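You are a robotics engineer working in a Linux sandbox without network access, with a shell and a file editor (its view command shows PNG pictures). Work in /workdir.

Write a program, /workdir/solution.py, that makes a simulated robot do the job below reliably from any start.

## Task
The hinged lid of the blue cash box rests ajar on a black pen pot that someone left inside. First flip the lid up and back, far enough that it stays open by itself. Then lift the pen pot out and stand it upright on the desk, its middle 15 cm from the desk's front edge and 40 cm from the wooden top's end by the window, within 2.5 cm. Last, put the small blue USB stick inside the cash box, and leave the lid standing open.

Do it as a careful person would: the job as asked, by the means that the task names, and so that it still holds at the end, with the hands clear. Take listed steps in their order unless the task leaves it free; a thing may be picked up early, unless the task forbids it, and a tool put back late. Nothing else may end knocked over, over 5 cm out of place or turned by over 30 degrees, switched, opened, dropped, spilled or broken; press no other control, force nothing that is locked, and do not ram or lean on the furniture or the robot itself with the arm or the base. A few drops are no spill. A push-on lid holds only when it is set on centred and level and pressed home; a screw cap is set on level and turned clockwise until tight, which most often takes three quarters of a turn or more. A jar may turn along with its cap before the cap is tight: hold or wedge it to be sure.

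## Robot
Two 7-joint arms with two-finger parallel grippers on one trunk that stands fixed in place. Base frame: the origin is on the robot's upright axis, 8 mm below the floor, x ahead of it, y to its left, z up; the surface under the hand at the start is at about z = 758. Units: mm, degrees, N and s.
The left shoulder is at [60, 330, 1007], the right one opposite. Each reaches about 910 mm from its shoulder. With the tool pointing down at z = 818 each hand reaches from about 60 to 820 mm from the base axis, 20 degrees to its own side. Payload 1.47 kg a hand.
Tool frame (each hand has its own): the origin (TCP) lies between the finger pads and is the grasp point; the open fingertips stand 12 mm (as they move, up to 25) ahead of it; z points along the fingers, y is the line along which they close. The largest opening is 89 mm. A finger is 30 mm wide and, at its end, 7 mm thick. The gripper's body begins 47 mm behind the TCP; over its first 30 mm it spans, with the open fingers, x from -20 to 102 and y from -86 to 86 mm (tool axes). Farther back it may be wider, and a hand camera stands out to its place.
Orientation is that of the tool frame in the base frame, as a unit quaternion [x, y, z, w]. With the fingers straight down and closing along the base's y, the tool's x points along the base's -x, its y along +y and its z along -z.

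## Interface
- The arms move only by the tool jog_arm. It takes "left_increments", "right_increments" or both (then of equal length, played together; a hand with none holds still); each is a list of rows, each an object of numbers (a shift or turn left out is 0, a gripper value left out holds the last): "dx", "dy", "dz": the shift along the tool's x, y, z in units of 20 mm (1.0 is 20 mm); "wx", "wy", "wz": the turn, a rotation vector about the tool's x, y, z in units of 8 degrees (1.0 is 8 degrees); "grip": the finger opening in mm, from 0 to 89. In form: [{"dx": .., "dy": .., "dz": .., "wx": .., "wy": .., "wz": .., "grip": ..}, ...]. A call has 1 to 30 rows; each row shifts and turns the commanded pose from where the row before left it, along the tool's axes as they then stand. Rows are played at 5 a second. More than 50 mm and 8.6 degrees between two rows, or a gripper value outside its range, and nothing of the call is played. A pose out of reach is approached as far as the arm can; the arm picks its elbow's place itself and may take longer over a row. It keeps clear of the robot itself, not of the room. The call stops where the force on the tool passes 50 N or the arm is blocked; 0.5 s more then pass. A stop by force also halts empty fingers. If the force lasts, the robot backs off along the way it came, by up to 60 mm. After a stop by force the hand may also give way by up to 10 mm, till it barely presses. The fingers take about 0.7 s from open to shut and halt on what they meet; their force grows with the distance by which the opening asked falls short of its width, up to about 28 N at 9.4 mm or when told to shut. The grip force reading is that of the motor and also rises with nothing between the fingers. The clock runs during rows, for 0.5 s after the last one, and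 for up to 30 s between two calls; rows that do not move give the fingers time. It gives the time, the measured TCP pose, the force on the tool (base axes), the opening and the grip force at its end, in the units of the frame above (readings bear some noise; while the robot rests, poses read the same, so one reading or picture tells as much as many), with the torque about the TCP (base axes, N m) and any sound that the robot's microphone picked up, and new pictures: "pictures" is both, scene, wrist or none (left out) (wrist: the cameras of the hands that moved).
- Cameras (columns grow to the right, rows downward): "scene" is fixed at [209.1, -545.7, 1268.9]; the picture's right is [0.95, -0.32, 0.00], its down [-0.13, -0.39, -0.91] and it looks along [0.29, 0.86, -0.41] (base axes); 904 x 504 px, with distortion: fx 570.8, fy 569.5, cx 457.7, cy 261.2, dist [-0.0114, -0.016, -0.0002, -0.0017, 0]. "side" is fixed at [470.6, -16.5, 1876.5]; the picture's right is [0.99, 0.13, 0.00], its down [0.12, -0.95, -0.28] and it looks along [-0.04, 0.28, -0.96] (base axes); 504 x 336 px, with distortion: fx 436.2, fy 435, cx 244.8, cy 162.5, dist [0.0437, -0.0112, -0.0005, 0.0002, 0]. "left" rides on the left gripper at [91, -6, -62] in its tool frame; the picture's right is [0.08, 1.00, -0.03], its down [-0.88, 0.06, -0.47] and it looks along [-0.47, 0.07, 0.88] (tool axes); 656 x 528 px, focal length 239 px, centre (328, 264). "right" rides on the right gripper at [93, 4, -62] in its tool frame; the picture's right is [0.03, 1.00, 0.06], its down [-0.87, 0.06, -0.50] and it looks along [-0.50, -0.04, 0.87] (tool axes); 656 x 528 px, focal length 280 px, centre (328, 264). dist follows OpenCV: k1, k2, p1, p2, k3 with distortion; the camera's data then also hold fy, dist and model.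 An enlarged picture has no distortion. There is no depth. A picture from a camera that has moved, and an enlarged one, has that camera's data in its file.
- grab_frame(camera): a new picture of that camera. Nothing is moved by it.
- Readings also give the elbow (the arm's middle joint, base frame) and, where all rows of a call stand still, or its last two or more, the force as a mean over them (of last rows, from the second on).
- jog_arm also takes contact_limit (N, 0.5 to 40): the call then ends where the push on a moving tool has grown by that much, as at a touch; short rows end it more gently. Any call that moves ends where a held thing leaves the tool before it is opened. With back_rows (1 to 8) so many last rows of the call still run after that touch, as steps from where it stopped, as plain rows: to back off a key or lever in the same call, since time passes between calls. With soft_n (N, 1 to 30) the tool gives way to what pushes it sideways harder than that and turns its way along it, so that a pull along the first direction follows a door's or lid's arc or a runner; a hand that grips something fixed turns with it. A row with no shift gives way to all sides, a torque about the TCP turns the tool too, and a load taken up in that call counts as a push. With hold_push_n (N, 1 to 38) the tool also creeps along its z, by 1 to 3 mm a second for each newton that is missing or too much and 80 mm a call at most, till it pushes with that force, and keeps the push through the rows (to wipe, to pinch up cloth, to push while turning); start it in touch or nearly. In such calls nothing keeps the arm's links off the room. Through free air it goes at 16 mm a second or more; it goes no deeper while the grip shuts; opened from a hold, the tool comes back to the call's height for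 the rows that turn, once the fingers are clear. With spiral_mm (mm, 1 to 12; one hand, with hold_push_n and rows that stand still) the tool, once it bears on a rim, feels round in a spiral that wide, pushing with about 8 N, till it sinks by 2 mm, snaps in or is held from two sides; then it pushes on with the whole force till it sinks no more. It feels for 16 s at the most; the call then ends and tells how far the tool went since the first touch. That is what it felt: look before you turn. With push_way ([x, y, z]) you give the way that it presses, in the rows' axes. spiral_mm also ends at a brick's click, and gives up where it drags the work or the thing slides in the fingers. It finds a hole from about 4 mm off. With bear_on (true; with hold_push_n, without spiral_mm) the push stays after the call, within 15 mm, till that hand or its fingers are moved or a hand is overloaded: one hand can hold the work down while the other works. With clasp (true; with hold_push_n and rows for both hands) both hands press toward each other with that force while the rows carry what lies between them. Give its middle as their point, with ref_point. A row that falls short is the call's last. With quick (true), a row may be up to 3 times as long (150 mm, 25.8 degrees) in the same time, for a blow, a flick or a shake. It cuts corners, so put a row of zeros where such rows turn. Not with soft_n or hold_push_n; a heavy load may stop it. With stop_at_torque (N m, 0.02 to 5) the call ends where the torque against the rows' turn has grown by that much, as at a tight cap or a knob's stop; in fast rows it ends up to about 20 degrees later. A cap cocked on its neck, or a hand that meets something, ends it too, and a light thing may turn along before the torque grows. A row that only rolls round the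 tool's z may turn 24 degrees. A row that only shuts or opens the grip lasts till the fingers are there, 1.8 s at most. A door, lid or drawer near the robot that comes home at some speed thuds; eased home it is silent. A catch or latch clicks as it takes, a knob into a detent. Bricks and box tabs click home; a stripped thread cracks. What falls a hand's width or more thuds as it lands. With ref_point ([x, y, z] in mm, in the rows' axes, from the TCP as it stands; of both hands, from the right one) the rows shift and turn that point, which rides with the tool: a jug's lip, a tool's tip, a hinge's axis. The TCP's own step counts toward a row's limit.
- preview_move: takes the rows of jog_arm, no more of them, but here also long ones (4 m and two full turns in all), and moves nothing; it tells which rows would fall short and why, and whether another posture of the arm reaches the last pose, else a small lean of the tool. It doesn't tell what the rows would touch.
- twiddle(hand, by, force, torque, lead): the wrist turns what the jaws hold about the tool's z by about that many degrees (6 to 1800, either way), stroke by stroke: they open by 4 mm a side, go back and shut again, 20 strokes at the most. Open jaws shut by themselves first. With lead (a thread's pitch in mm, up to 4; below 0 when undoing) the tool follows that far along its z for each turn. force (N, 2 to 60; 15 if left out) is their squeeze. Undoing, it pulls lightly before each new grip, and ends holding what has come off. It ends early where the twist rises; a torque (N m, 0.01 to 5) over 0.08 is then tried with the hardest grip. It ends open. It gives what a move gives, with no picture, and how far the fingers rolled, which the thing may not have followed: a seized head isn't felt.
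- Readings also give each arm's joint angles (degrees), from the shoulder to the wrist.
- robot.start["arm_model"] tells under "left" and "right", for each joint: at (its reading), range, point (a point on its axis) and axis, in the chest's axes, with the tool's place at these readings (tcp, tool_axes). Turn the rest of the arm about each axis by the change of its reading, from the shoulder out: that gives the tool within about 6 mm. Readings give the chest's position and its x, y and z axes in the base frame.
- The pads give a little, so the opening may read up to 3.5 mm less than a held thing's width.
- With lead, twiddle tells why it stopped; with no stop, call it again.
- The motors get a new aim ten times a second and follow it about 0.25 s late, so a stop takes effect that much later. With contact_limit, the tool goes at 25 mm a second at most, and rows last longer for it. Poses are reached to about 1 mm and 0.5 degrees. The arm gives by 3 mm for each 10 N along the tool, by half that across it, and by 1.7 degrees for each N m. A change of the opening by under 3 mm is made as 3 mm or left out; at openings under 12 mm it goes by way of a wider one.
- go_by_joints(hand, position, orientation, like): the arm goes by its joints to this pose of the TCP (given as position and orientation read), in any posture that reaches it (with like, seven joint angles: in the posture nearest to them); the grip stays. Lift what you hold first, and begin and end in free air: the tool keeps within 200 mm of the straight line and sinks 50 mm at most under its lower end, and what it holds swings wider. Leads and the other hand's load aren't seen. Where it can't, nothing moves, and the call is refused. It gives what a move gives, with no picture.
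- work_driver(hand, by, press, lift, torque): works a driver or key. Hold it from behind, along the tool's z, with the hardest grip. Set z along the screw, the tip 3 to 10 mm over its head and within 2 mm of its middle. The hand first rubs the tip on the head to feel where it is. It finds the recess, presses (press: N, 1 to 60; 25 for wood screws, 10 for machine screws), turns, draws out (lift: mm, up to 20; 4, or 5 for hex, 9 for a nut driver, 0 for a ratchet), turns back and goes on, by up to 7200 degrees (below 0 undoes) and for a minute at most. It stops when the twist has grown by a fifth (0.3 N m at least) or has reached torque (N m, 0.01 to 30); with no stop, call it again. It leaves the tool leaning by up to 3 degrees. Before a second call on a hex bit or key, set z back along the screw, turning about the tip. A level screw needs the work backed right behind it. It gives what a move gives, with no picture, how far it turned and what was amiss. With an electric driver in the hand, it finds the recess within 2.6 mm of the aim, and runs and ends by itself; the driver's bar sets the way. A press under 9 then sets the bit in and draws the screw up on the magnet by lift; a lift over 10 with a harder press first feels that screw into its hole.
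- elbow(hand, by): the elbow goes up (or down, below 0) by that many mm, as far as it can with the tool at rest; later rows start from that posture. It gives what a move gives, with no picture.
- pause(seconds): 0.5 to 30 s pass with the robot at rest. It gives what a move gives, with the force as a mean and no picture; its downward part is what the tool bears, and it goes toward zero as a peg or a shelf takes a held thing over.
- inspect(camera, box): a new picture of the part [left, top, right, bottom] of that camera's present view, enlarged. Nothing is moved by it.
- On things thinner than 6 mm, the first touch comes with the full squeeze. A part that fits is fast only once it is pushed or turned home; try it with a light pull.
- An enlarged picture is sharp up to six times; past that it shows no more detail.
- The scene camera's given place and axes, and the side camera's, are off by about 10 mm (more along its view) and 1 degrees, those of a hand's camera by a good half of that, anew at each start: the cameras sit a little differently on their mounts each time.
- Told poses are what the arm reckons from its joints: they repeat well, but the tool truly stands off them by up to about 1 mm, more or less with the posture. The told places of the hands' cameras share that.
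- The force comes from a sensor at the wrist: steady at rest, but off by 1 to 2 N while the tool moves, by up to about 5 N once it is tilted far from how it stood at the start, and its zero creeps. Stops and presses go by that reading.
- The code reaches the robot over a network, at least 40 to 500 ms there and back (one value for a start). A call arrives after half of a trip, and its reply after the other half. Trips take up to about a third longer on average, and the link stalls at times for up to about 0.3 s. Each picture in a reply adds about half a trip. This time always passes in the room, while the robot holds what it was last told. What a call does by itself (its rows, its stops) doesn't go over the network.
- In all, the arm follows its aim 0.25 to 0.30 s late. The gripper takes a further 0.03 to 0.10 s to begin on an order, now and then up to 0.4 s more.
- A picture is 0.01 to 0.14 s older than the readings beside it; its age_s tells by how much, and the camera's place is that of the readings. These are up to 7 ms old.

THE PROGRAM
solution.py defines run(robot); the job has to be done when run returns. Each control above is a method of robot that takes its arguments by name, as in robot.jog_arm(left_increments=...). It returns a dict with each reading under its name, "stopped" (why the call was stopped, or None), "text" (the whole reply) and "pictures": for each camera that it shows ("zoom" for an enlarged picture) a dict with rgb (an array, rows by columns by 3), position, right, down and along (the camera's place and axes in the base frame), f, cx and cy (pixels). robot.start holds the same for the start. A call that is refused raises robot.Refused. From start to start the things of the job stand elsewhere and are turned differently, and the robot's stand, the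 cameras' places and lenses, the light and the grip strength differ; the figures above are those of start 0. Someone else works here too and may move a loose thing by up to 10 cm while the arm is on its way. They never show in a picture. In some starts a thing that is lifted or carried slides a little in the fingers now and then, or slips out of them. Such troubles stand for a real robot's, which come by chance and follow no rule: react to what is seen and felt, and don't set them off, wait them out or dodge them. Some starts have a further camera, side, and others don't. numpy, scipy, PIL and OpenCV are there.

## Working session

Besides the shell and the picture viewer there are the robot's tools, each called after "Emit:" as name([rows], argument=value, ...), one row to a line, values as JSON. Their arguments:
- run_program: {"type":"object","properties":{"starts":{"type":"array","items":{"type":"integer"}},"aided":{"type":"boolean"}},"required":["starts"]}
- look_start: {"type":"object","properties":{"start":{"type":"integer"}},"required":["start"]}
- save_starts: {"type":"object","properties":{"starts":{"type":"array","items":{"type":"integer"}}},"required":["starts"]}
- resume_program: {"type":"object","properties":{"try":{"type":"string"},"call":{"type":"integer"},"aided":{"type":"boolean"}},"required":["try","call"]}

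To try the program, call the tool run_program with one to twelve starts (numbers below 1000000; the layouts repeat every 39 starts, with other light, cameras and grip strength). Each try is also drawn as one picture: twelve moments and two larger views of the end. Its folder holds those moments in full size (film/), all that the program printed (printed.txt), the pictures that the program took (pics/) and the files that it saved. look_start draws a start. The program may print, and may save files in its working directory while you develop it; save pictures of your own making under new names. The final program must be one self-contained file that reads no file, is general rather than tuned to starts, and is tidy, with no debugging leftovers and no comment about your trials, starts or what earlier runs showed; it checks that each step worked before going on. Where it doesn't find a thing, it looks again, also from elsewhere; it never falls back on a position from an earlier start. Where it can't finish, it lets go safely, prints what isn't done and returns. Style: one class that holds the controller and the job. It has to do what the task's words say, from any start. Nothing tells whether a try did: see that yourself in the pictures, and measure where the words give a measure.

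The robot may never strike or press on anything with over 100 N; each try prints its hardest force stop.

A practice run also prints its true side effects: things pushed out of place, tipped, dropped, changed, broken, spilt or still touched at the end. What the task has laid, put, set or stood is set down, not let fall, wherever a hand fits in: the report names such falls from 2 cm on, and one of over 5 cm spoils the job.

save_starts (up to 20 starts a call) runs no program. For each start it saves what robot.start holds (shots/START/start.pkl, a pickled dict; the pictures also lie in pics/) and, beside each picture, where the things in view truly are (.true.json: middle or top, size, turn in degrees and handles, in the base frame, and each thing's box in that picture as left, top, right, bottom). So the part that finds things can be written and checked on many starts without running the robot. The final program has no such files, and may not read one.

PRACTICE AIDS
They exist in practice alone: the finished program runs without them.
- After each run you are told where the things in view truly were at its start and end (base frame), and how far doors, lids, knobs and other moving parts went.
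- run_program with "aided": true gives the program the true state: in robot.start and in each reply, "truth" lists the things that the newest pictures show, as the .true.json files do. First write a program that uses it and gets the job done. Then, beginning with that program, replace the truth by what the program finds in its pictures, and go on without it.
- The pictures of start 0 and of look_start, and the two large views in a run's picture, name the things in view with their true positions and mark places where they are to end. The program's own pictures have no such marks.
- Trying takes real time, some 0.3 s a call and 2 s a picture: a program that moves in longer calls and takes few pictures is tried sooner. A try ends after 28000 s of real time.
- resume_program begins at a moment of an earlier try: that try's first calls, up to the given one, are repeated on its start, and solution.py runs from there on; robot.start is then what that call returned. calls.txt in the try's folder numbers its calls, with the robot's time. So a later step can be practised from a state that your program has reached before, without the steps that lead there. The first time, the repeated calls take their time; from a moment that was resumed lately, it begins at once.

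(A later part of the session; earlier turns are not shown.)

```bash
cd /workdir && cat tail.py; cat summ.py; cat util.py; cat exp2.py; ls
```

```text
# ---- development only
import pickle, time, traceback
np.set_printoptions(suppress=True, precision=1, linewidth=250)
class Spy:
    def __init__(s, r):
        s.r=r; s.start=r.start; s.Refused=r.Refused; s.f=open('log.txt','w'); s.T={}; s.n=0; s.upd(r.start)
    def log(s,*a): print(*a,file=s.f,flush=True)
    def upd(s,rep):
        t=rep.get('truth') or []
        for x in (t if isinstance(t,list) else t['things']): s.T[x['name']]={**s.T.get(x['name'],{}),**x}
    def __getattr__(s,name):
        def call(**k):
            s.n+=1; rep=getattr(s.r,name)(**k); s.upd(rep)
            if name in('jog_arm','elbow','go_by_joints'):
                h='left' if 'left_increments' in k or k.get('hand')=='left' else 'right'
                s.log(f' #{s.n}',name[0],h[0],len(k.get(h+'_increments',[])),k.get('contact_limit',''),'t',rep['time_s'],np.array(rep[h+'_position']),'F',np.array(rep[h+'_ft_force']),'w',rep[h+'_gripper_width'],'J',np.round(rep[h+'_joint angles']).astype(int),'ez',round(rep[h+'_elbow'][2]),rep['stopped'] or '',rep.get('heard') or '')
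            elif name=='preview_move': s.log(f' #{s.n} preview',rep['text'][:160])
            return rep
        return call
class Dev(CashBoxJob):
    V=[]
    def make_view(s,hand,reply):
        v=super().make_view(hand,reply); p={k:x for k,x in v.picture.items() if k!='rgb'}
        s.V.append(dict(p,png=cv2.imencode('.png',v.picture['rgb'])[1],tool=(v.pose[:3],tool_axes(v.pose)),hand=hand,tag='v%d'%len(s.V),width=v.opening,truth=dict(s.robot.T)))
        s.robot.log('  view',len(s.V)-1,hand,v.pose)
        return v
def short(x):
    if isinstance(x,SimpleNamespace): return {k:(np.round(v,2).tolist() if isinstance(v,(np.ndarray,float,list)) else v) for k,v in vars(x).items() if k!='way'}
    return x
def wrap(name):
    f=getattr(CashBoxJob,name)
    def g(s,*a,**k):
        L=s.robot.log; T=s.robot.T; t=time.process_time(); L('>',name)
        try: r=f(s,*a,**k)
        except Exception: L(traceback.format_exc()); raise
        e=''
        if name=='detect_pot' and r and 'pen pot' in T: u=T['pen pot']; e=np.r_[r.place-u['centre'][:2],r.radius-u['size'][0]/2,r.rim_z-u['foot_top_z'][1]]
        if name=='detect_stick' and r and 'usb stick' in T: u=T['usb stick']; e=np.r_[(r.place-u['centre'][:2])@rotation('z',u['yaw'])[:2,:2],(r.yaw-u['yaw']+90)%180-90]
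        if name=='measure_box':
            e=s.box
            if 'cash box lid' in T and s.box is not None: u=T['cash box lid']; e=(s.box,s.box[:2]-u['pivot'][:2],u['now'])
        if name=='calibrate': e=(s.desk_z,T.get('left desk end',{}).get('top'),s.mounts)
        if name=='measure_desk' and r: e=s.goal()
        L('<',name,short(r),'ERR',e,'cpu %.1f'%(time.process_time()-t)); return r
    setattr(Dev,name,g)
for n in 'survey open_lid swing_lid move_pot grip_pot carry_pot stow_stick grip_stick carry confirm let_go plan_stowing plan_turning_over calibrate measure_desk measure_box detect_pot detect_stick set_down'.split()+globals().get('MORE',[]):
    if hasattr(CashBoxJob,n): wrap(n)
def run(robot):
    Dev.V=[]
    try: Dev(Spy(robot)).run()
    finally: pickle.dump(Dev.V,open('views.pkl','wb'))
import sys,re,glob,pickle,numpy as np
from util import truth
for run in sys.argv[1:]:
    s=int(run.rstrip('/').split('start')[1]); T=truth(s); o=[]; ez=2000; j4=0; Fm=0
    for l in open(run+'/log.txt'):
        l=l.rstrip(); nums=lambda t:[float(x) for x in re.findall(r'-?\d+\.?\d*',t.replace('float64','').replace('float32',''))]
        if l.startswith('< calibrate'): n=nums(l); o.append('z%+.1f'%(n[0]-n[3]) if n[3]>700 else 'z=%.0f'%n[0])
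        elif l.startswith('< measure_box'):
            if 'True' in l: n=nums(l.split('ERR')[1].split('cpu')[0]); o.append('box(%.0f,%.0f,%.0f)'%(n[5],n[6],n[3]) if len(n)>5 else 'box%.0f'%n[3])
            else: o.append('BOXMISS')
        elif l.startswith('< measure_desk'):
            if 'True' in l: n=nums(l.split('ERR')[1]); o.append('goal(%.0f,%.0f)'%tuple(n[:2]-T['goal'][:2]))
            else: o.append('DESKMISS')
        elif l.startswith('< detect_pot') or l.startswith('< detect_stick'):
            k=l.split()[1][7:]
            if 'place' not in l: o.append(k.upper()+'MISS'); continue
            sc=nums(l.split("'score':")[1].split('}')[0]) if 'score' in l else []; e=nums(l.split('ERR')[1].split('cpu')[0])
            o.append(k+('_in' if "'inside': True" in l else '')+'('+','.join('%.0f'%x for x in e)+')'+'/'.join('%.0f'%(100*x) for x in sc))
        elif l.startswith('< grip_') or l.startswith('< set_down'): o.append(l.split()[1]+('+' if 'True' in l else '-FAIL'))
        elif l.startswith('< plan_'): o.append(l[7:11]+('E' if "'endwise': True" in l else '')+str([int(x) for x in nums(l.replace('int64',''))[:4]]).replace(' ','') if 'key' in l else 'NOPLAN')
        elif l.startswith('> swing') or l.startswith('> let_go') or l.startswith('> right') or l.startswith('> nudge'): o.append(l[2:])
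        elif l.startswith('RuntimeError') or 'Error' in l.split(':')[0]: o.append(l)
        elif re.match(r' #\d+ [jeg] ',l):
            F=nums(l.split(' F ')[1].split(']')[0]); J=nums(l.split(' J ')[1].split(']')[0]); ez=min(ez,nums(l.split(' ez ')[1])[0]); j4=max(j4,J[3]); Fm=max(Fm,np.linalg.norm(F)); n=l.split()[0]
            if l.split()[1] in 'eg': o.append(n+'ELBOW')
            if 'left the tool' in l: o.append(n+'SLIP')
            elif 'as was asked' in l: o.append(n+'t')
            elif 'stopped' in l: o.append(n+'STOP:'+l.split('stopped')[1][:90])
            if 'thud' in l: o.append('THUD')
        elif 'preview' in l and 'every row' not in l: o.append('SHORT')
    print(s,':',*o,'| ez',ez,'J4',j4,'F %.0f'%Fm)
import json,glob,pickle,numpy as np,cv2
from scipy.spatial.transform import Rotation as Rot
def rz(a): return Rot.from_euler('z',a,degrees=True).as_matrix()
def truth(s):
    T={}
    for f in glob.glob(f'shots/{s%39}/pics/*.true.json'):
        for t in json.load(open(f))['things']:
            if t['name']=='cash box' and 'top' in t: continue
            T[t['name']]=t
    a=T['cash box lid']; h=np.array(a['handles'][0]); p=np.array(a['pivot']); k=np.array(T['cash box key']['handles'][0])
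    T['yaw']=np.degrees(np.arctan2(p[1]-k[1],p[0]-k[0]))
    d=T['left desk end']; T['dyaw']=d['yaw']+90; T['z']=d['top'][2]
    T['goal']=np.array(d['top'])+rz(T['dyaw'])@[-120,-146,0]
    return T
def start(s): return pickle.load(open(f'shots/{s}/start.pkl','rb'))
def load(f):
    d=json.load(open(f[:-4]+'.json')); d={k:(np.array(v) if isinstance(v,list) else v) for k,v in d.items()}; d['rgb']=cv2.imread(f)[:,:,::-1].copy(); return d
def ray(p,u,v): 
    d=p['right']*(u-p['cx'])/p['f']+p['down']*(v-p['cy'])/p['f']+p['along']; return d/np.linalg.norm(d)
def tri(obs):
    A=0;b=0
    for p,u,v in obs:
        d=ray(p,u,v); M=np.eye(3)-np.outer(d,d); A=A+M; b=b+M@p['position']
    return np.linalg.solve(A,b)
def proj(p,X):
    X=np.atleast_2d(X)-p['position']; z=X@p['along']; return np.c_[X@p['right']/z*p['f']+p['cx'],X@p['down']/z*p['f']+p['cy']]

def run(robot):
    Dev.V=[]; s=Dev(Spy(robot)); h='right'
    s.desk_z=755.4; s.box=np.array([542,125.5,1,105,1.]); s.pot=SimpleNamespace(place=np.array([431,412]),radius=42,rim_z=850)
    s.move(h,[at_height(s.pose(h),s.desk_z+340)])
    def relax():
        p=s.pose(h); az=np.degrees(np.arctan2(330-SIDE[h]*p[1],p[0]-60))
        s.state=s.robot.go_by_joints(hand=h,position=list(s.state[h+'_position']),orientation=list(s.state[h+'_orientation']),like=[az,-15,0,115,0,80,az+SIDE[h]*p[3]-180]); s.robot.log(s.state['text'][:300],az)
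    relax(); relax()
    s.look_around(h,s.box_middle()); relax()
    s.robot.log(s.robot.elbow(hand=h,by=100)['text'][:200])
    pickle.dump(Dev.V,open('views.pkl','wb'))
a.txt
aided1.py
aided2.py
b.txt
base.py
blue.py
cal.pkl
cal.py
cover.py
crop.py
exp1.py
exp2.py
fitbox.py
fk.py
ib2.py
ib3.py
inbox.pkl
inbox.py
job.py
job_v1.py
mont.py
off.py
offst.py
pa.pkl
patches.pkl
patches.py
patches2.py
pb.pkl
pics
pt2.py
pt3.py
runs
shots
solution.py
start0
summ.py
tail.py
tile.py
util.py
viz
vt.py
```

```bash
cd /workdir && cat job.py tail.py > solution.py && python3 -c "import ast;ast.parse(open('solution.py').read())" && cat exp1.py && cat offst.py && cat cover.py && cat crop.py vt.py
```

```text
def run(robot):
    Dev.V=[]; s=Dev(Spy(robot)); h='right'
    s.desk_z=755.4; s.box=np.array([542,125.5,1,105,1.]); s.pot=SimpleNamespace(place=np.array([431,412]),radius=42,rim_z=850)
    s.robot.grab_frame(camera='right'); u=s.robot.T['usb stick']
    s.stick=SimpleNamespace(place=np.array(u['centre'][:2]),yaw=YAW,inside=False)
    g=[g for g in s.stick_grasps(h) if g.key==(True,0,P1,0)][0]
    s.grip_stick(h,g,set()); start=s.pose(h); yaw=s.box[2]-90
    end=make_pose(s.from_box([-90,-10,BOX_FLOOR+26]),yaw,rotation('z',yaw)@[0,P2,0])
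    s.move(h,[shifted(start,(0,0,80)),at_height(end,start[2]+80),shifted(end,(0,0,12))],CARRY_STEP)
    s.set_down(h,end[2]-8)
    s.look_around(h,s.box_middle())
    pickle.dump(Dev.V,open('views.pkl','wb'))
YAW=-51.76
from inbox import *
for run in sys.argv[1:]:
    run,_,base=run.partition(':'); J,V=setup(run,base); s=int(run.split('start')[1]); T=truth(s); A=rz(T['dyaw'])[:2,:2]; J.desk_axes=A; J.desk_corner=T['goal'][:2]-A@[150,-400]; o=[]
    for i in range(0 if base else 14,len(V)-1):
        vs=V[i:i+2]; u=vs[1].truth.get('usb stick')
        if not u or vs[0].hand!='right' or abs(vs[0].pose[3]+35)>2 or vs[1].hand!='right' or abs(vs[0].pose[5])>3: continue
        k=J.detect_stick(vs)
        o.append('MISS@%.0f'%np.linalg.norm(vs[0].pose[:2]-u['centre'][:2]) if not k else '(%.0f,%.0f,%.0f)'%(*((k.place-u['centre'][:2])@rz(u['yaw'])[:2,:2]),(k.yaw-u['yaw']+90)%180-90)+'%.1f/%.1f L%.0f'%(k.score[0],k.score[1],100*k.score[-1]))
    print(run[5:],*o,flush=True)
import job,numpy as np,time
from types import SimpleNamespace as NS
J=job.CashBoxJob(NS(start={})); J.desk_z=750; J.box=np.array([560,0,0,105,1.]); J.pot=NS(place=np.array([460,300]),radius=42,rim_z=850); J.reachable=lambda *a:True
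def ok(x,y,yaw,inside):
    J.stick=NS(place=np.array([560+x,y],float),yaw=yaw,inside=inside); g=J.plan_stowing('right',set()); return '.' if g is None else 'E' if g.key[0] else 'x'
t=time.time()
for name,f in dict(side_front=lambda d:(-130,-117.5-d,0,False),side_back=lambda d:(-30,-117.5-d,0,False),front=lambda d:(-161.5-d,-70,90,False),in_side=lambda d:(-100,-116+d,0,True),in_front=lambda d:(-160+d,-50,90,True),in_back=lambda d:(-9-d,-40,90,True)).items():
    o=[]
    for gap in (0,8,18):
        r=''
        for a in range(0,180,15):
            d=gap+29*abs(np.sin(np.radians(a)))+9*abs(np.cos(np.radians(a))); x,y,b,i=f(d); r+=ok(x,y,a+b,i)
        o.append(r)
    print('%-11s'%name,*o,flush=True)
print(time.time()-t)
import sys,pickle,cv2,numpy as np
from util import proj
ims=[]; name=sys.argv[1]; R=int(sys.argv[2])
for a in sys.argv[3:]:
    if '/' in a: V=pickle.load(open(a+'/views.pkl','rb')); n=a.split('start')[1]; continue
    v=V[int(a)]; u,w=proj(v,v['truth'][name]['centre'])[0]
    im=cv2.resize(cv2.getRectSubPix(cv2.imdecode(v['png'],1)[:,:,::-1].copy(),(2*R,2*R),(u,w)),(300,300),interpolation=cv2.INTER_CUBIC); cv2.putText(im,n+':'+a,(3,14),0,0.5,(0,255,255),1); ims.append(im)
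while len(ims)%4: ims.append(ims[0]*0)
cv2.imwrite('viz/t.png',np.vstack([np.hstack(ims[i:i+4]) for i in range(0,len(ims),4)]))
import sys,pickle,cv2,numpy as np
cols=int(sys.argv[1]); sc=float(sys.argv[2]); ims=[]
for a in sys.argv[3:]:
    if '/' in a: V=pickle.load(open(a+'/views.pkl','rb')); continue
    for v in V:
        if v['tag']==a:
            im=cv2.resize(cv2.imdecode(v['png'],1)[:,:,::-1].copy(),None,fx=sc,fy=sc,interpolation=cv2.INTER_AREA); cv2.putText(im,a,(3,14),0,0.5,(0,255,255),1); ims.append(im)
while len(ims)%cols: ims.append(ims[0]*0)
cv2.imwrite('viz/t.png',np.vstack([np.hstack(ims[i:i+cols]) for i in range(0,len(ims),cols)]))
```

Emit:
run_program(starts=[2,24,26,5,28,29,30,31,32,33], aided=true)

```text
start 2: the program ran to its end; ended at 205 s after 100 calls; force stops 0; side effects: none; picture: runs/016_start2/film.png
truly, at the start (base frame, mm): cash box lid middle [462.0, 40.0, 850.0], turned to 14.2 degrees (shut 0.0, open 105.0); pen pot middle [423.0, 42.0, 804.0], turned -94.0 degrees; left desk end top [584.0, 470.0, 752.0], turned -94.0 degrees; usb stick middle [357.0, -380.0, 757.0], turned 142.0 degrees; cash box top [457.0, 40.0, 756.0], turned -94.0 degrees; cash box key middle [351.0, 47.0, 785.0], turned to 0.0 degrees (shut 0.0, open 90.0); cash box middle [457.0, 40.0, 779.0], turned -94.0 degrees
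truly, at the end (base frame, mm): cash box lid middle [586.0, 31.0, 886.0], turned to 105.0 degrees (shut 0.0, open 105.0); pen pot middle [453.0, 333.0, 800.0], turned -90.0 degrees; left desk end top [584.0, 470.0, 752.0], turned -94.0 degrees; usb stick middle [447.0, 21.0, 761.0], turned 86.0 degrees; cash box top [457.0, 40.0, 756.0], turned -94.0 degrees; grey stapler release button middle [289.0, -599.0, 768.0], slid to -0.0 (shut 0.0, open 3.0); order form bottom sheet middle [631.0, -345.0, 752.0], its own corners [[535.0, -259.0, 752.0], [518.0, -406.0, 752.0], [726.0, -431.0, 752.0], [744.0, -284.0, 752.0]], 100% lying open; cash box key middle [351.0, 47.0, 785.0], turned to 0.0 degrees (shut 0.0, open 90.0); order form top sheet middle [634.0, -341.0, 753.0], its own corners [[541.0, -253.0, 753.0], [519.0, -399.0, 753.0], [727.0, -429.0, 753.0], [749.0, -283.0, 753.0]], 100% lying open; grey stapler lever middle [333.0, -663.0, 796.0], turned to -0.0 degrees (shut 0.0, open 10.0); cash box middle [457.0, 40.0, 779.0], turned -94.0 degrees; grey stapler tray middle [335.0, -666.0, 779.0], slid to 0.2 (shut 0.0, open 82.0); grey stapler middle [328.0, -656.0, 768.0], turned -145.0 degrees; delivery note middle [624.0, -541.0, 752.0], its own corners [[518.0, -468.0, 752.0], [520.0, -616.0, 752.0], [730.0, -613.0, 753.0], [728.0, -466.0, 752.0]], 100% lying open
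truly, parts that move: cash box lid turns from 0 (shut) to 105 (open) degrees: 14.2 at the start, 14.2 to 105 on the way, 105 at the end; cash box key turns from 0 (shut) to 90 (open) degrees: 0 at the start, 0 to 0 on the way, 0 at the end; grey stapler release button slides from 0 (shut) to 3 (open) mm: -0 at the start, -0 to -0 on the way, -0 at the end; grey stapler lever turns from 0 (shut) to 10 (open) degrees: -0 at the start, -0 to -0 on the way, -0 at the end; grey stapler tray slides from 0 (shut) to 82 (open) mm: 0.2 at the start, 0.2 to 0.2 on the way, 0.2 at the end; grey stapler magazine turns from 0 (shut) to 6 (open) degrees: 0 at the start, 0 to 0 on the way, 0 at the end; drawer key turns from 0 (shut) to 90 (open) degrees: 0 at the start, 0 to 0 on the way, 0 at the end; top drawer slides from 0 (shut) to 350 (open) mm: 0 at the start, 0 to 0 on the way, 0 at the end
Done: the lid stands open, the pen pot is on its place, the stick is in the box.

start 24: the program ran to its end; ended at 261 s after 133 calls; force stops 0; side effects: none; picture: runs/016_start24/film.png
truly, at the start (base frame, mm): cash box lid middle [421.0, -41.0, 860.0], turned to 16.5 degrees (shut 0.0, open 105.0); pen pot middle [383.0, -42.0, 812.0], turned -87.0 degrees; left desk end top [529.0, 399.0, 759.0], turned -91.0 degrees; usb stick middle [333.0, -491.0, 764.0], turned 108.0 degrees; cash box top [414.0, -41.0, 763.0], turned -88.0 degrees; cash box key middle [309.0, -45.0, 792.0], turned to 0.0 degrees (shut 0.0, open 90.0); cash box middle [414.0, -41.0, 786.0], turned -88.0 degrees
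truly, at the end (base frame, mm): cash box lid middle [544.0, -37.0, 893.0], turned to 105.0 degrees (shut 0.0, open 105.0); pen pot middle [406.0, 259.0, 808.0], turned -87.0 degrees; left desk end top [529.0, 399.0, 759.0], turned -91.0 degrees; usb stick middle [405.0, -64.0, 768.0], turned 92.0 degrees; cash box top [414.0, -41.0, 763.0], turned -88.0 degrees; order form bottom sheet middle [625.0, -412.0, 760.0], its own corners [[525.0, -332.0, 760.0], [516.0, -480.0, 760.0], [726.0, -492.0, 760.0], [734.0, -344.0, 760.0]], 100% lying open; order form top sheet middle [628.0, -408.0, 760.0], its own corners [[530.0, -325.0, 760.0], [517.0, -473.0, 760.0], [727.0, -490.0, 760.0], [739.0, -343.0, 760.0]], 100% lying open; cash box middle [414.0, -41.0, 786.0], turned -88.0 degrees; cash box key middle [309.0, -44.0, 792.0], turned to 0.0 degrees (shut 0.0, open 90.0); invoice bottom sheet middle [633.0, -222.0, 760.0], its own corners [[523.0, -155.0, 760.0], [533.0, -302.0, 760.0], [742.0, -289.0, 760.0], [733.0, -141.0, 760.0]], 100% lying open; invoice top sheet middle [636.0, -218.0, 760.0], its own corners [[528.0, -148.0, 760.0], [534.0, -296.0, 760.0], [744.0, -288.0, 760.0], [738.0, -140.0, 760.0]], 100% lying open
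truly, parts that move: cash box lid turns from 0 (shut) to 105 (open) degrees: 16.5 at the start, 16.5 to 105 on the way, 105 at the end; cash box key turns from 0 (shut) to 90 (open) degrees: 0 at the start, 0 to 0 on the way, 0 at the end; drawer key turns from 0 (shut) to 90 (open) degrees: 0 at the start, 0 to 0 on the way, 0 at the end; top drawer slides from 0 (shut) to 350 (open) mm: 0 at the start, 0 to 0 on the way, 0 at the end; grey stapler lever turns from 0 (shut) to 10 (open) degrees: -0 at the start, -0 to -0 on the way, -0 at the end; grey stapler release button slides from 0 (shut) to 3 (open) mm: -0 at the start, -0 to -0 on the way, -0 at the end; grey stapler magazine turns from 0 (shut) to 6 (open) degrees: 0 at the start, 0 to 0 on the way, 0 at the end; grey stapler tray slides from 0 (shut) to 82 (open) mm: 0.2 at the start, 0.2 to 0.2 on the way, 0.2 at the end
Done: the lid stands open, the pen pot is on its place, the stick is in the box.

start 26: the program ran to its end; ended at 200 s after 104 calls; force stops 0; side effects: none; picture: runs/016_start26/film.png
truly, at the start (base frame, mm): cash box lid middle [461.0, 124.0, 852.0], turned to 14.3 degrees (shut 0.0, open 105.0); pen pot middle [423.0, 123.0, 806.0], turned -89.0 degrees; left desk end top [543.0, 562.0, 754.0], turned -87.0 degrees; usb stick middle [492.0, -367.0, 759.0], turned 155.0 degrees; cash box key middle [350.0, 122.0, 787.0], turned to 0.0 degrees (shut 0.0, open 90.0); cash box middle [456.0, 124.0, 781.0], turned -89.0 degrees
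truly, at the end (base frame, mm): cash box lid middle [586.0, 126.0, 889.0], turned to 105.0 degrees (shut 0.0, open 105.0); pen pot middle [430.0, 411.0, 802.0], turned -87.0 degrees; left desk end top [543.0, 562.0, 754.0], turned -87.0 degrees; usb stick middle [447.0, 103.0, 763.0], turned -89.0 degrees; cash box top [456.0, 124.0, 759.0], turned -89.0 degrees; grey stapler lever middle [484.0, -544.0, 798.0], turned to -0.0 degrees (shut 0.0, open 10.0); grey stapler middle [477.0, -541.0, 770.0], turned -111.0 degrees; cash box key middle [350.0, 122.0, 787.0], turned to 0.0 degrees (shut 0.0, open 90.0); cash box middle [456.0, 124.0, 781.0], turned -89.0 degrees
truly, parts that move: cash box lid turns from 0 (shut) to 105 (open) degrees: 14.3 at the start, 14.3 to 105 on the way, 105 at the end; cash box key turns from 0 (shut) to 90 (open) degrees: 0 at the start, 0 to 0 on the way, 0 at the end; grey stapler release button slides from 0 (shut) to 3 (open) mm: -0 at the start, -0 to -0 on the way, -0 at the end; grey stapler lever turns from 0 (shut) to 10 (open) degrees: -0 at the start, -0 to -0 on the way, -0 at the end; grey stapler magazine turns from 0 (shut) to 6 (open) degrees: 0 at the start, 0 to 0 on the way, 0 at the end; grey stapler tray slides from 0 (shut) to 82 (open) mm: 0.2 at the start, 0.2 to 0.2 on the way, 0.2 at the end; top drawer slides from 0 (shut) to 350 (open) mm: 0 at the start, 0 to 0 on the way, 0 at the end; letter scale tare button slides from 0 (shut) to 2 (open) mm: -0 at the start, -0 to -0 on the way, -0 at the end
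Done: the lid stands open, the pen pot is on its place, the stick is in the box.

start 5: the program ran to its end; ended at 216 s after 113 calls; force stops 0; side effects: none; picture: runs/016_start5/film.png
truly, at the start (base frame, mm): cash box lid middle [387.0, 62.0, 855.0], turned to 17.9 degrees (shut 0.0, open 105.0); pen pot middle [345.0, 60.0, 808.0], turned -87.0 degrees; left desk end top [451.0, 506.0, 753.0], turned -86.0 degrees; usb stick middle [377.0, -105.0, 757.0], turned 5.0 degrees; cash box top [378.0, 62.0, 757.0], turned -87.0 degrees; cash box key middle [273.0, 56.0, 786.0], turned to 0.0 degrees (shut 0.0, open 90.0); cash box middle [378.0, 62.0, 779.0], turned -87.0 degrees
truly, at the end (base frame, mm): cash box lid middle [508.0, 70.0, 887.0], turned to 105.0 degrees (shut 0.0, open 105.0); pen pot middle [341.0, 353.0, 804.0], turned -86.0 degrees; left desk end top [451.0, 506.0, 753.0], turned -86.0 degrees; usb stick middle [371.0, 40.0, 761.0], turned 4.0 degrees; cash box top [378.0, 62.0, 757.0], turned -86.0 degrees; grey stapler lever middle [379.0, -602.0, 797.0], turned to -0.0 degrees (shut 0.0, open 10.0); grey stapler magazine middle [370.0, -596.0, 784.0], turned to 0.0 degrees (shut 0.0, open 6.0); grey stapler release button middle [314.0, -560.0, 768.0], slid to -0.0 (shut 0.0, open 3.0); grey stapler tray middle [383.0, -604.0, 780.0], slid to 0.2 (shut 0.0, open 82.0); grey stapler middle [373.0, -598.0, 769.0], turned -123.0 degrees; order form bottom sheet middle [608.0, -295.0, 753.0], its own corners [[501.0, -223.0, 753.0], [504.0, -371.0, 753.0], [714.0, -367.0, 753.0], [711.0, -219.0, 753.0]], 100% lying open; order form top sheet middle [610.0, -291.0, 753.0], its own corners [[506.0, -216.0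, 753.0], [505.0, -364.0, 753.0], [715.0, -366.0, 753.0], [716.0, -218.0, 753.0]], 100% lying open; cash box key middle [273.0, 55.0, 786.0], turned to 0.0 degrees (shut 0.0, open 90.0); cash box middle [378.0, 62.0, 779.0], turned -86.0 degrees; delivery note middle [628.0, -490.0, 753.0], its own corners [[513.0, -433.0, 753.0], [535.0, -579.0, 753.0], [742.0, -548.0, 753.0], [720.0, -401.0, 753.0]], 100% lying open
truly, parts that move: cash box lid turns from 0 (shut) to 105 (open) degrees: 17.9 at the start, 17.9 to 105 on the way, 105 at the end; cash box key turns from 0 (shut) to 90 (open) degrees: 0 at the start, 0 to 0 on the way, 0 at the end; grey stapler release button slides from 0 (shut) to 3 (open) mm: -0 at the start, -0 to -0 on the way, -0 at the end; grey stapler lever turns from 0 (shut) to 10 (open) degrees: -0 at the start, -0 to -0 on the way, -0 at the end; grey stapler magazine turns from 0 (shut) to 6 (open) degrees: 0 at the start, 0 to 0 on the way, 0 at the end; grey stapler tray slides from 0 (shut) to 82 (open) mm: 0.2 at the start, 0.2 to 0.2 on the way, 0.2 at the end; top drawer slides from 0 (shut) to 350 (open) mm: 0 at the start, 0 to 0 on the way, 0 at the end
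Done: the lid stands open, the pen pot is on its place, the stick is in the box.

start 28: the program ran to its end; ended at 187 s after 103 calls; force stops 0; side effects: none; picture: runs/016_start28/film.png
truly, at the start (base frame, mm): cash box lid middle [507.0, -69.0, 852.0], turned to 17.5 degrees (shut 0.0, open 105.0); pen pot middle [463.0, -70.0, 805.0], turned -89.0 degrees; left desk end top [611.0, 373.0, 750.0], turned -91.0 degrees; usb stick middle [544.0, -503.0, 754.0], turned -124.0 degrees; cash box key middle [393.0, -70.0, 783.0], turned to 0.0 degrees (shut 0.0, open 90.0); cash box middle [498.0, -69.0, 776.0], turned -89.0 degrees
truly, at the end (base frame, mm): cash box lid middle [628.0, -68.0, 884.0], turned to 105.0 degrees (shut 0.0, open 105.0); pen pot middle [490.0, 228.0, 801.0], turned -89.0 degrees; left desk end top [611.0, 373.0, 750.0], turned -91.0 degrees; usb stick middle [489.0, -90.0, 758.0], turned -89.0 degrees; cash box top [498.0, -69.0, 754.0], turned -89.0 degrees; cash box middle [498.0, -69.0, 776.0], turned -89.0 degrees; cash box key middle [393.0, -70.0, 783.0], turned to 0.0 degrees (shut 0.0, open 90.0)
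truly, parts that move: cash box lid turns from 0 (shut) to 105 (open) degrees: 17.5 at the start, 17.5 to 105 on the way, 105 at the end; cash box key turns from 0 (shut) to 90 (open) degrees: 0 at the start, 0 to 0 on the way, 0 at the end; grey stapler lever turns from 0 (shut) to 10 (open) degrees: -0 at the start, -0 to -0 on the way, -0 at the end; desk lamp switch slides from 0 (shut) to 2 (open) mm: -0 at the start, -0 to -0 on the way, -0 at the end; top drawer slides from 0 (shut) to 350 (open) mm: 0 at the start, 0 to 0 on the way, 0 at the end; grey stapler tray slides from 0 (shut) to 82 (open) mm: 0.2 at the start, 0.2 to 0.2 on the way, 0.2 at the end; letter scale tare button slides from 0 (shut) to 2 (open) mm: -0 at the start, -0 to -0 on the way, -0 at the end
Done: the lid stands open, the pen pot is on its place, the stick is in the box.

start 29: the program ran to its end; ended at 216 s after 120 calls; force stops 0; side effects: none; picture: runs/016_start29/film.png
truly, at the start (base frame, mm): cash box lid middle [407.0, -34.0, 843.0], turned to 16.7 degrees (shut 0.0, open 105.0); pen pot middle [365.0, -40.0, 796.0], turned -82.0 degrees; left desk end top [466.0, 424.0, 743.0], turned -84.0 degrees; usb stick middle [316.0, -435.0, 747.0], turned 38.0 degrees; cash box top [399.0, -35.0, 747.0], turned -82.0 degrees; cash box key middle [295.0, -50.0, 775.0], turned to 0.0 degrees (shut 0.0, open 90.0); cash box middle [399.0, -35.0, 769.0], turned -82.0 degrees; invoice bottom sheet middle [638.0, -182.0, 743.0], its own corners [[521.0, -127.0, 743.0], [547.0, -273.0, 743.0], [754.0, -236.0, 743.0], [728.0, -90.0, 743.0]], 100% lying open; invoice top sheet middle [640.0, -177.0, 743.0], its own corners [[526.0, -120.0, 743.0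], [548.0, -266.0, 743.0], [755.0, -235.0, 743.0], [733.0, -88.0, 743.0]], 100% lying open
truly, at the end (base frame, mm): cash box lid middle [528.0, -17.0, 877.0], turned to 105.0 degrees (shut 0.0, open 105.0); pen pot middle [362.0, 266.0, 792.0], turned -82.0 degrees; left desk end top [466.0, 424.0, 743.0], turned -84.0 degrees; usb stick middle [395.0, -56.0, 751.0], turned 98.0 degrees; cash box top [399.0, -35.0, 747.0], turned -82.0 degrees; order form bottom sheet middle [651.0, -371.0, 743.0], its own corners [[543.0, -303.0, 743.0], [551.0, -451.0, 743.0], [760.0, -439.0, 743.0], [752.0, -292.0, 743.0]], 100% lying open; order form top sheet middle [654.0, -367.0, 743.0], its own corners [[547.0, -296.0, 743.0], [551.0, -444.0, 743.0], [761.0, -438.0, 743.0], [757.0, -290.0, 743.0]], 100% lying open; cash box middle [399.0, -35.0, 769.0], turned -82.0 degrees; cash box key middle [295.0, -50.0, 776.0], turned to 0.0 degrees (shut 0.0, open 90.0)
truly, parts that move: cash box lid turns from 0 (shut) to 105 (open) degrees: 16.7 at the start, 16.7 to 105 on the way, 105 at the end; cash box key turns from 0 (shut) to 90 (open) degrees: 0 at the start, 0 to 0 on the way, 0 at the end; drawer key turns from 0 (shut) to 90 (open) degrees: 0 at the start, 0 to 0 on the way, 0 at the end; desk lamp switch slides from 0 (shut) to 2 (open) mm: -0 at the start, -0 to -0 on the way, -0 at the end; top drawer slides from 0 (shut) to 350 (open) mm: 0 at the start, 0 to 0 on the way, 0 at the end; grey stapler lever turns from 0 (shut) to 10 (open) degrees: -0 at the start, -0 to -0 on the way, -0 at the end; grey stapler tray slides from 0 (shut) to 82 (open) mm: 0.2 at the start, 0.2 to 0.2 on the way, 0.2 at the end; grey stapler magazine turns from 0 (shut) to 6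 (open) degrees: 0 at the start, 0 to 0 on the way, 0 at the end
Done: the lid stands open, the pen pot is on its place, the stick is in the box.

start 30: the program ran to its end; ended at 206 s after 100 calls; force stops 0; side effects: none; picture: runs/016_start30/film.png
truly, at the start (base frame, mm): cash box lid middle [441.0, 23.0, 841.0], turned to 15.8 degrees (shut 0.0, open 105.0); pen pot middle [399.0, 27.0, 795.0], turned -95.0 degrees; left desk end top [584.0, 463.0, 741.0], turned -96.0 degrees; usb stick middle [327.0, -423.0, 746.0], turned 42.0 degrees; cash box top [434.0, 24.0, 745.0], turned -97.0 degrees; cash box key middle [329.0, 36.0, 774.0], turned to 0.0 degrees (shut 0.0, open 90.0); cash box middle [434.0, 24.0, 768.0], turned -97.0 degrees
truly, at the end (base frame, mm): cash box lid middle [563.0, 9.0, 875.0], turned to 105.0 degrees (shut 0.0, open 105.0); pen pot middle [450.0, 330.0, 791.0], turned -95.0 degrees; left desk end top [584.0, 463.0, 741.0], turned -96.0 degrees; usb stick middle [423.0, 4.0, 750.0], turned 84.0 degrees; cash box top [434.0, 24.0, 745.0], turned -97.0 degrees; grey stapler lever middle [361.0, -615.0, 785.0], turned to -0.0 degrees (shut 0.0, open 10.0); grey stapler magazine middle [350.0, -613.0, 773.0], turned to 0.0 degrees (shut 0.0, open 6.0); grey stapler tray middle [365.0, -616.0, 768.0], slid to 0.2 (shut 0.0, open 82.0); order form bottom sheet middle [601.0, -353.0, 741.0], its own corners [[509.0, -264.0, 741.0], [486.0, -410.0, 741.0], [693.0, -442.0, 741.0], [716.0, -296.0, 741.0]], 100% lying open; order form top sheet middle [604.0, -349.0, 742.0], its own corners [[514.0, -258.0, 742.0], [488.0, -403.0, 742.0], [695.0, -441.0, 742.0], [721.0, -295.0, 742.0]], 100% lying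 open; grey stapler middle [353.0, -614.0, 757.0], turned -99.0 degrees; delivery note middle [587.0, -549.0, 741.0], its own corners [[484.0, -472.0, 741.0], [481.0, -620.0, 741.0], [691.0, -625.0, 741.0], [694.0, -477.0, 741.0]], 100% lying open; cash box key middle [329.0, 36.0, 774.0], turned to 0.0 degrees (shut 0.0, open 90.0); cash box middle [434.0, 24.0, 768.0], turned -97.0 degrees
truly, parts that move: cash box lid turns from 0 (shut) to 105 (open) degrees: 15.8 at the start, 15.8 to 105 on the way, 105 at the end; cash box key turns from 0 (shut) to 90 (open) degrees: 0 at the start, 0 to 0 on the way, 0 at the end; grey stapler lever turns from 0 (shut) to 10 (open) degrees: -0 at the start, -0 to -0 on the way, -0 at the end; grey stapler magazine turns from 0 (shut) to 6 (open) degrees: 0 at the start, 0 to 0 on the way, 0 at the end; grey stapler tray slides from 0 (shut) to 82 (open) mm: 0.2 at the start, 0.2 to 0.2 on the way, 0.2 at the end; top drawer slides from 0 (shut) to 350 (open) mm: 0 at the start, 0 to 0 on the way, 0 at the end; grey stapler release button slides from 0 (shut) to 3 (open) mm: -0 at the start, -0 to -0 on the way, -0 at the end
Done: the lid stands open, the pen pot is on its place, the stick is in the box.

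start 31: the program ran to its end; ended at 272 s after 135 calls; force stops 0; side effects: none; picture: runs/016_start31/film.png
truly, at the start (base frame, mm): cash box lid middle [430.0, 64.0, 848.0], turned to 19.0 degrees (shut 0.0, open 105.0); pen pot middle [383.0, 69.0, 800.0], turned -96.0 degrees; left desk end top [563.0, 501.0, 744.0], turned -94.0 degrees; usb stick middle [296.0, -262.0, 748.0], turned -114.0 degrees; cash box top [421.0, 65.0, 748.0], turned -96.0 degrees; cash box key middle [316.0, 75.0, 776.0], turned to 0.0 degrees (shut 0.0, open 90.0); cash box middle [421.0, 65.0, 770.0], turned -96.0 degrees
truly, at the end (base frame, mm): cash box lid middle [550.0, 52.0, 878.0], turned to 105.0 degrees (shut 0.0, open 105.0); pen pot middle [429.0, 369.0, 796.0], turned -92.0 degrees; left desk end top [563.0, 501.0, 744.0], turned -94.0 degrees; usb stick middle [409.0, 45.0, 752.0], turned -95.0 degrees; cash box top [420.0, 65.0, 748.0], turned -96.0 degrees; grey stapler lever middle [372.0, -610.0, 787.0], turned to -0.0 degrees (shut 0.0, open 10.0); order form bottom sheet middle [607.0, -314.0, 744.0], its own corners [[512.0, -228.0, 744.0], [494.0, -375.0, 744.0], [702.0, -400.0, 744.0], [720.0, -253.0, 744.0]], 100% lying open; order form top sheet middle [610.0, -310.0, 744.0], its own corners [[517.0, -222.0, 744.0], [495.0, -368.0, 744.0], [703.0, -399.0, 744.0], [725.0, -253.0, 744.0]], 100% lying open; grey stapler middle [365.0, -608.0, 760.0], turned -103.0 degrees; delivery note middle [599.0, -510.0, 744.0], its own corners [[494.0, -437.0, 744.0], [495.0, -585.0, 744.0], [705.0, -583.0, 744.0], [704.0, -435.0, 744.0]], 100% lying open; cash box key middle [316.0, 76.0, 777.0], turned to 0.0 degrees (shut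 0.0, open 90.0); cash box middle [420.0, 65.0, 770.0], turned -96.0 degrees
truly, parts that move: cash box lid turns from 0 (shut) to 105 (open) degrees: 19 at the start, 19 to 105 on the way, 105 at the end; cash box key turns from 0 (shut) to 90 (open) degrees: 0 at the start, 0 to 0 on the way, 0 at the end; grey stapler lever turns from 0 (shut) to 10 (open) degrees: -0 at the start, -0 to -0 on the way, -0 at the end; grey stapler magazine turns from 0 (shut) to 6 (open) degrees: 0 at the start, 0 to 0 on the way, 0 at the end; grey stapler tray slides from 0 (shut) to 82 (open) mm: 0.2 at the start, 0.2 to 0.2 on the way, 0.2 at the end; drawer key turns from 0 (shut) to 90 (open) degrees: 0 at the start, 0 to 0 on the way, 0 at the end; top drawer slides from 0 (shut) to 350 (open) mm: 0 at the start, 0 to 0 on the way, 0 at the end; grey stapler release button slides from 0 (shut) to 3 (open) mm: -0 at the start, -0 to -0 on the way, -0 at the end
Done: the lid stands open, the pen pot is on its place, the stick is in the box.

start 32: the program ran to its end; ended at 187 s after 101 calls; force stops 0; side effects: none; picture: runs/016_start32/film.png
truly, at the start (base frame, mm): cash box lid middle [491.0, 122.0, 858.0], turned to 18.4 degrees (shut 0.0, open 105.0); pen pot middle [443.0, 120.0, 811.0], turned -88.0 degrees; left desk end top [570.0, 572.0, 755.0], turned -87.0 degrees; usb stick middle [478.0, -227.0, 759.0], turned 136.0 degrees; cash box top [481.0, 121.0, 759.0], turned -88.0 degrees; cash box key middle [376.0, 117.0, 788.0], turned to 0.0 degrees (shut 0.0, open 90.0); cash box middle [481.0, 121.0, 781.0], turned -88.0 degrees
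truly, at the end (base frame, mm): cash box lid middle [611.0, 127.0, 889.0], turned to 105.0 degrees (shut 0.0, open 105.0); pen pot middle [453.0, 421.0, 807.0], turned -88.0 degrees; left desk end top [570.0, 572.0, 755.0], turned -87.0 degrees; usb stick middle [472.0, 100.0, 763.0], turned 93.0 degrees; cash box top [481.0, 121.0, 759.0], turned -88.0 degrees; grey stapler lever middle [498.0, -607.0, 799.0], turned to -0.0 degrees (shut 0.0, open 10.0); grey stapler middle [492.0, -611.0, 771.0], turned -60.0 degrees; cash box key middle [376.0, 117.0, 788.0], turned to 0.0 degrees (shut 0.0, open 90.0); cash box middle [481.0, 121.0, 782.0], turned -88.0 degrees
truly, parts that move: cash box lid turns from 0 (shut) to 105 (open) degrees: 18.4 at the start, 18.4 to 105 on the way, 105 at the end; cash box key turns from 0 (shut) to 90 (open) degrees: 0 at the start, 0 to 0 on the way, 0 at the end; grey stapler lever turns from 0 (shut) to 10 (open) degrees: -0 at the start, -0 to -0 on the way, -0 at the end; grey stapler magazine turns from 0 (shut) to 6 (open) degrees: 0 at the start, 0 to 0 on the way, 0 at the end; grey stapler tray slides from 0 (shut) to 82 (open) mm: 0.2 at the start, 0.2 to 0.2 on the way, 0.2 at the end; drawer key turns from 0 (shut) to 90 (open) degrees: 0 at the start, 0 to 0 on the way, 0 at the end; top drawer slides from 0 (shut) to 350 (open) mm: 0 at the start, 0 to 0 on the way, 0 at the end
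Done: the lid stands open, the pen pot is on its place, the stick is in the box.

start 33: the program ran to its end; ended at 236 s after 122 calls; force stops 0; side effects: none; picture: runs/016_start33/film.png
truly, at the start (base frame, mm): cash box lid middle [478.0, -15.0, 850.0], turned to 13.2 degrees (shut 0.0, open 105.0); pen pot middle [442.0, -24.0, 805.0], turned -76.0 degrees; left desk end top [528.0, 434.0, 754.0], turned -83.0 degrees; usb stick middle [453.0, -444.0, 759.0], turned -54.0 degrees; cash box top [473.0, -16.0, 758.0], turned -76.0 degrees; cash box key middle [370.0, -42.0, 787.0], turned to 0.0 degrees (shut 0.0, open 90.0)
truly, at the end (base frame, mm): cash box lid middle [599.0, 16.0, 888.0], turned to 105.0 degrees (shut 0.0, open 105.0); pen pot middle [427.0, 275.0, 801.0], turned -75.0 degrees; left desk end top [528.0, 434.0, 754.0], turned -83.0 degrees; usb stick middle [469.0, -39.0, 763.0], turned -76.0 degrees; cash box top [473.0, -16.0, 758.0], turned -76.0 degrees; cash box middle [473.0, -16.0, 781.0], turned -76.0 degrees; cash box key middle [370.0, -42.0, 787.0], turned to 0.0 degrees (shut 0.0, open 90.0); grey stapler lever middle [487.0, -693.0, 798.0], turned to -0.0 degrees (shut 0.0, open 10.0)
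truly, parts that move: cash box lid turns from 0 (shut) to 105 (open) degrees: 13.2 at the start, 13.2 to 105 on the way, 105 at the end; cash box key turns from 0 (shut) to 90 (open) degrees: 0 at the start, 0 to 0 on the way, 0 at the end; grey stapler lever turns from 0 (shut) to 10 (open) degrees: -0 at the start, -0 to -0 on the way, -0 at the end; grey stapler tray slides from 0 (shut) to 82 (open) mm: 0.2 at the start, 0.2 to 0.2 on the way, 0.2 at the end; grey stapler magazine turns from 0 (shut) to 6 (open) degrees: 0 at the start, 0 to 0 on the way, 0 at the end; drawer key turns from 0 (shut) to 90 (open) degrees: 0 at the start, 0 to 0 on the way, 0 at the end; desk lamp switch slides from 0 (shut) to 2 (open) mm: -0 at the start, -0 to -0 on the way, -0 at the end; top drawer slides from 0 (shut) to 350 (open) mm: 0 at the start, 0 to 0 on the way, 0 at the end
Done: the lid stands open, the pen pot is on its place, the stick is in the box.
```

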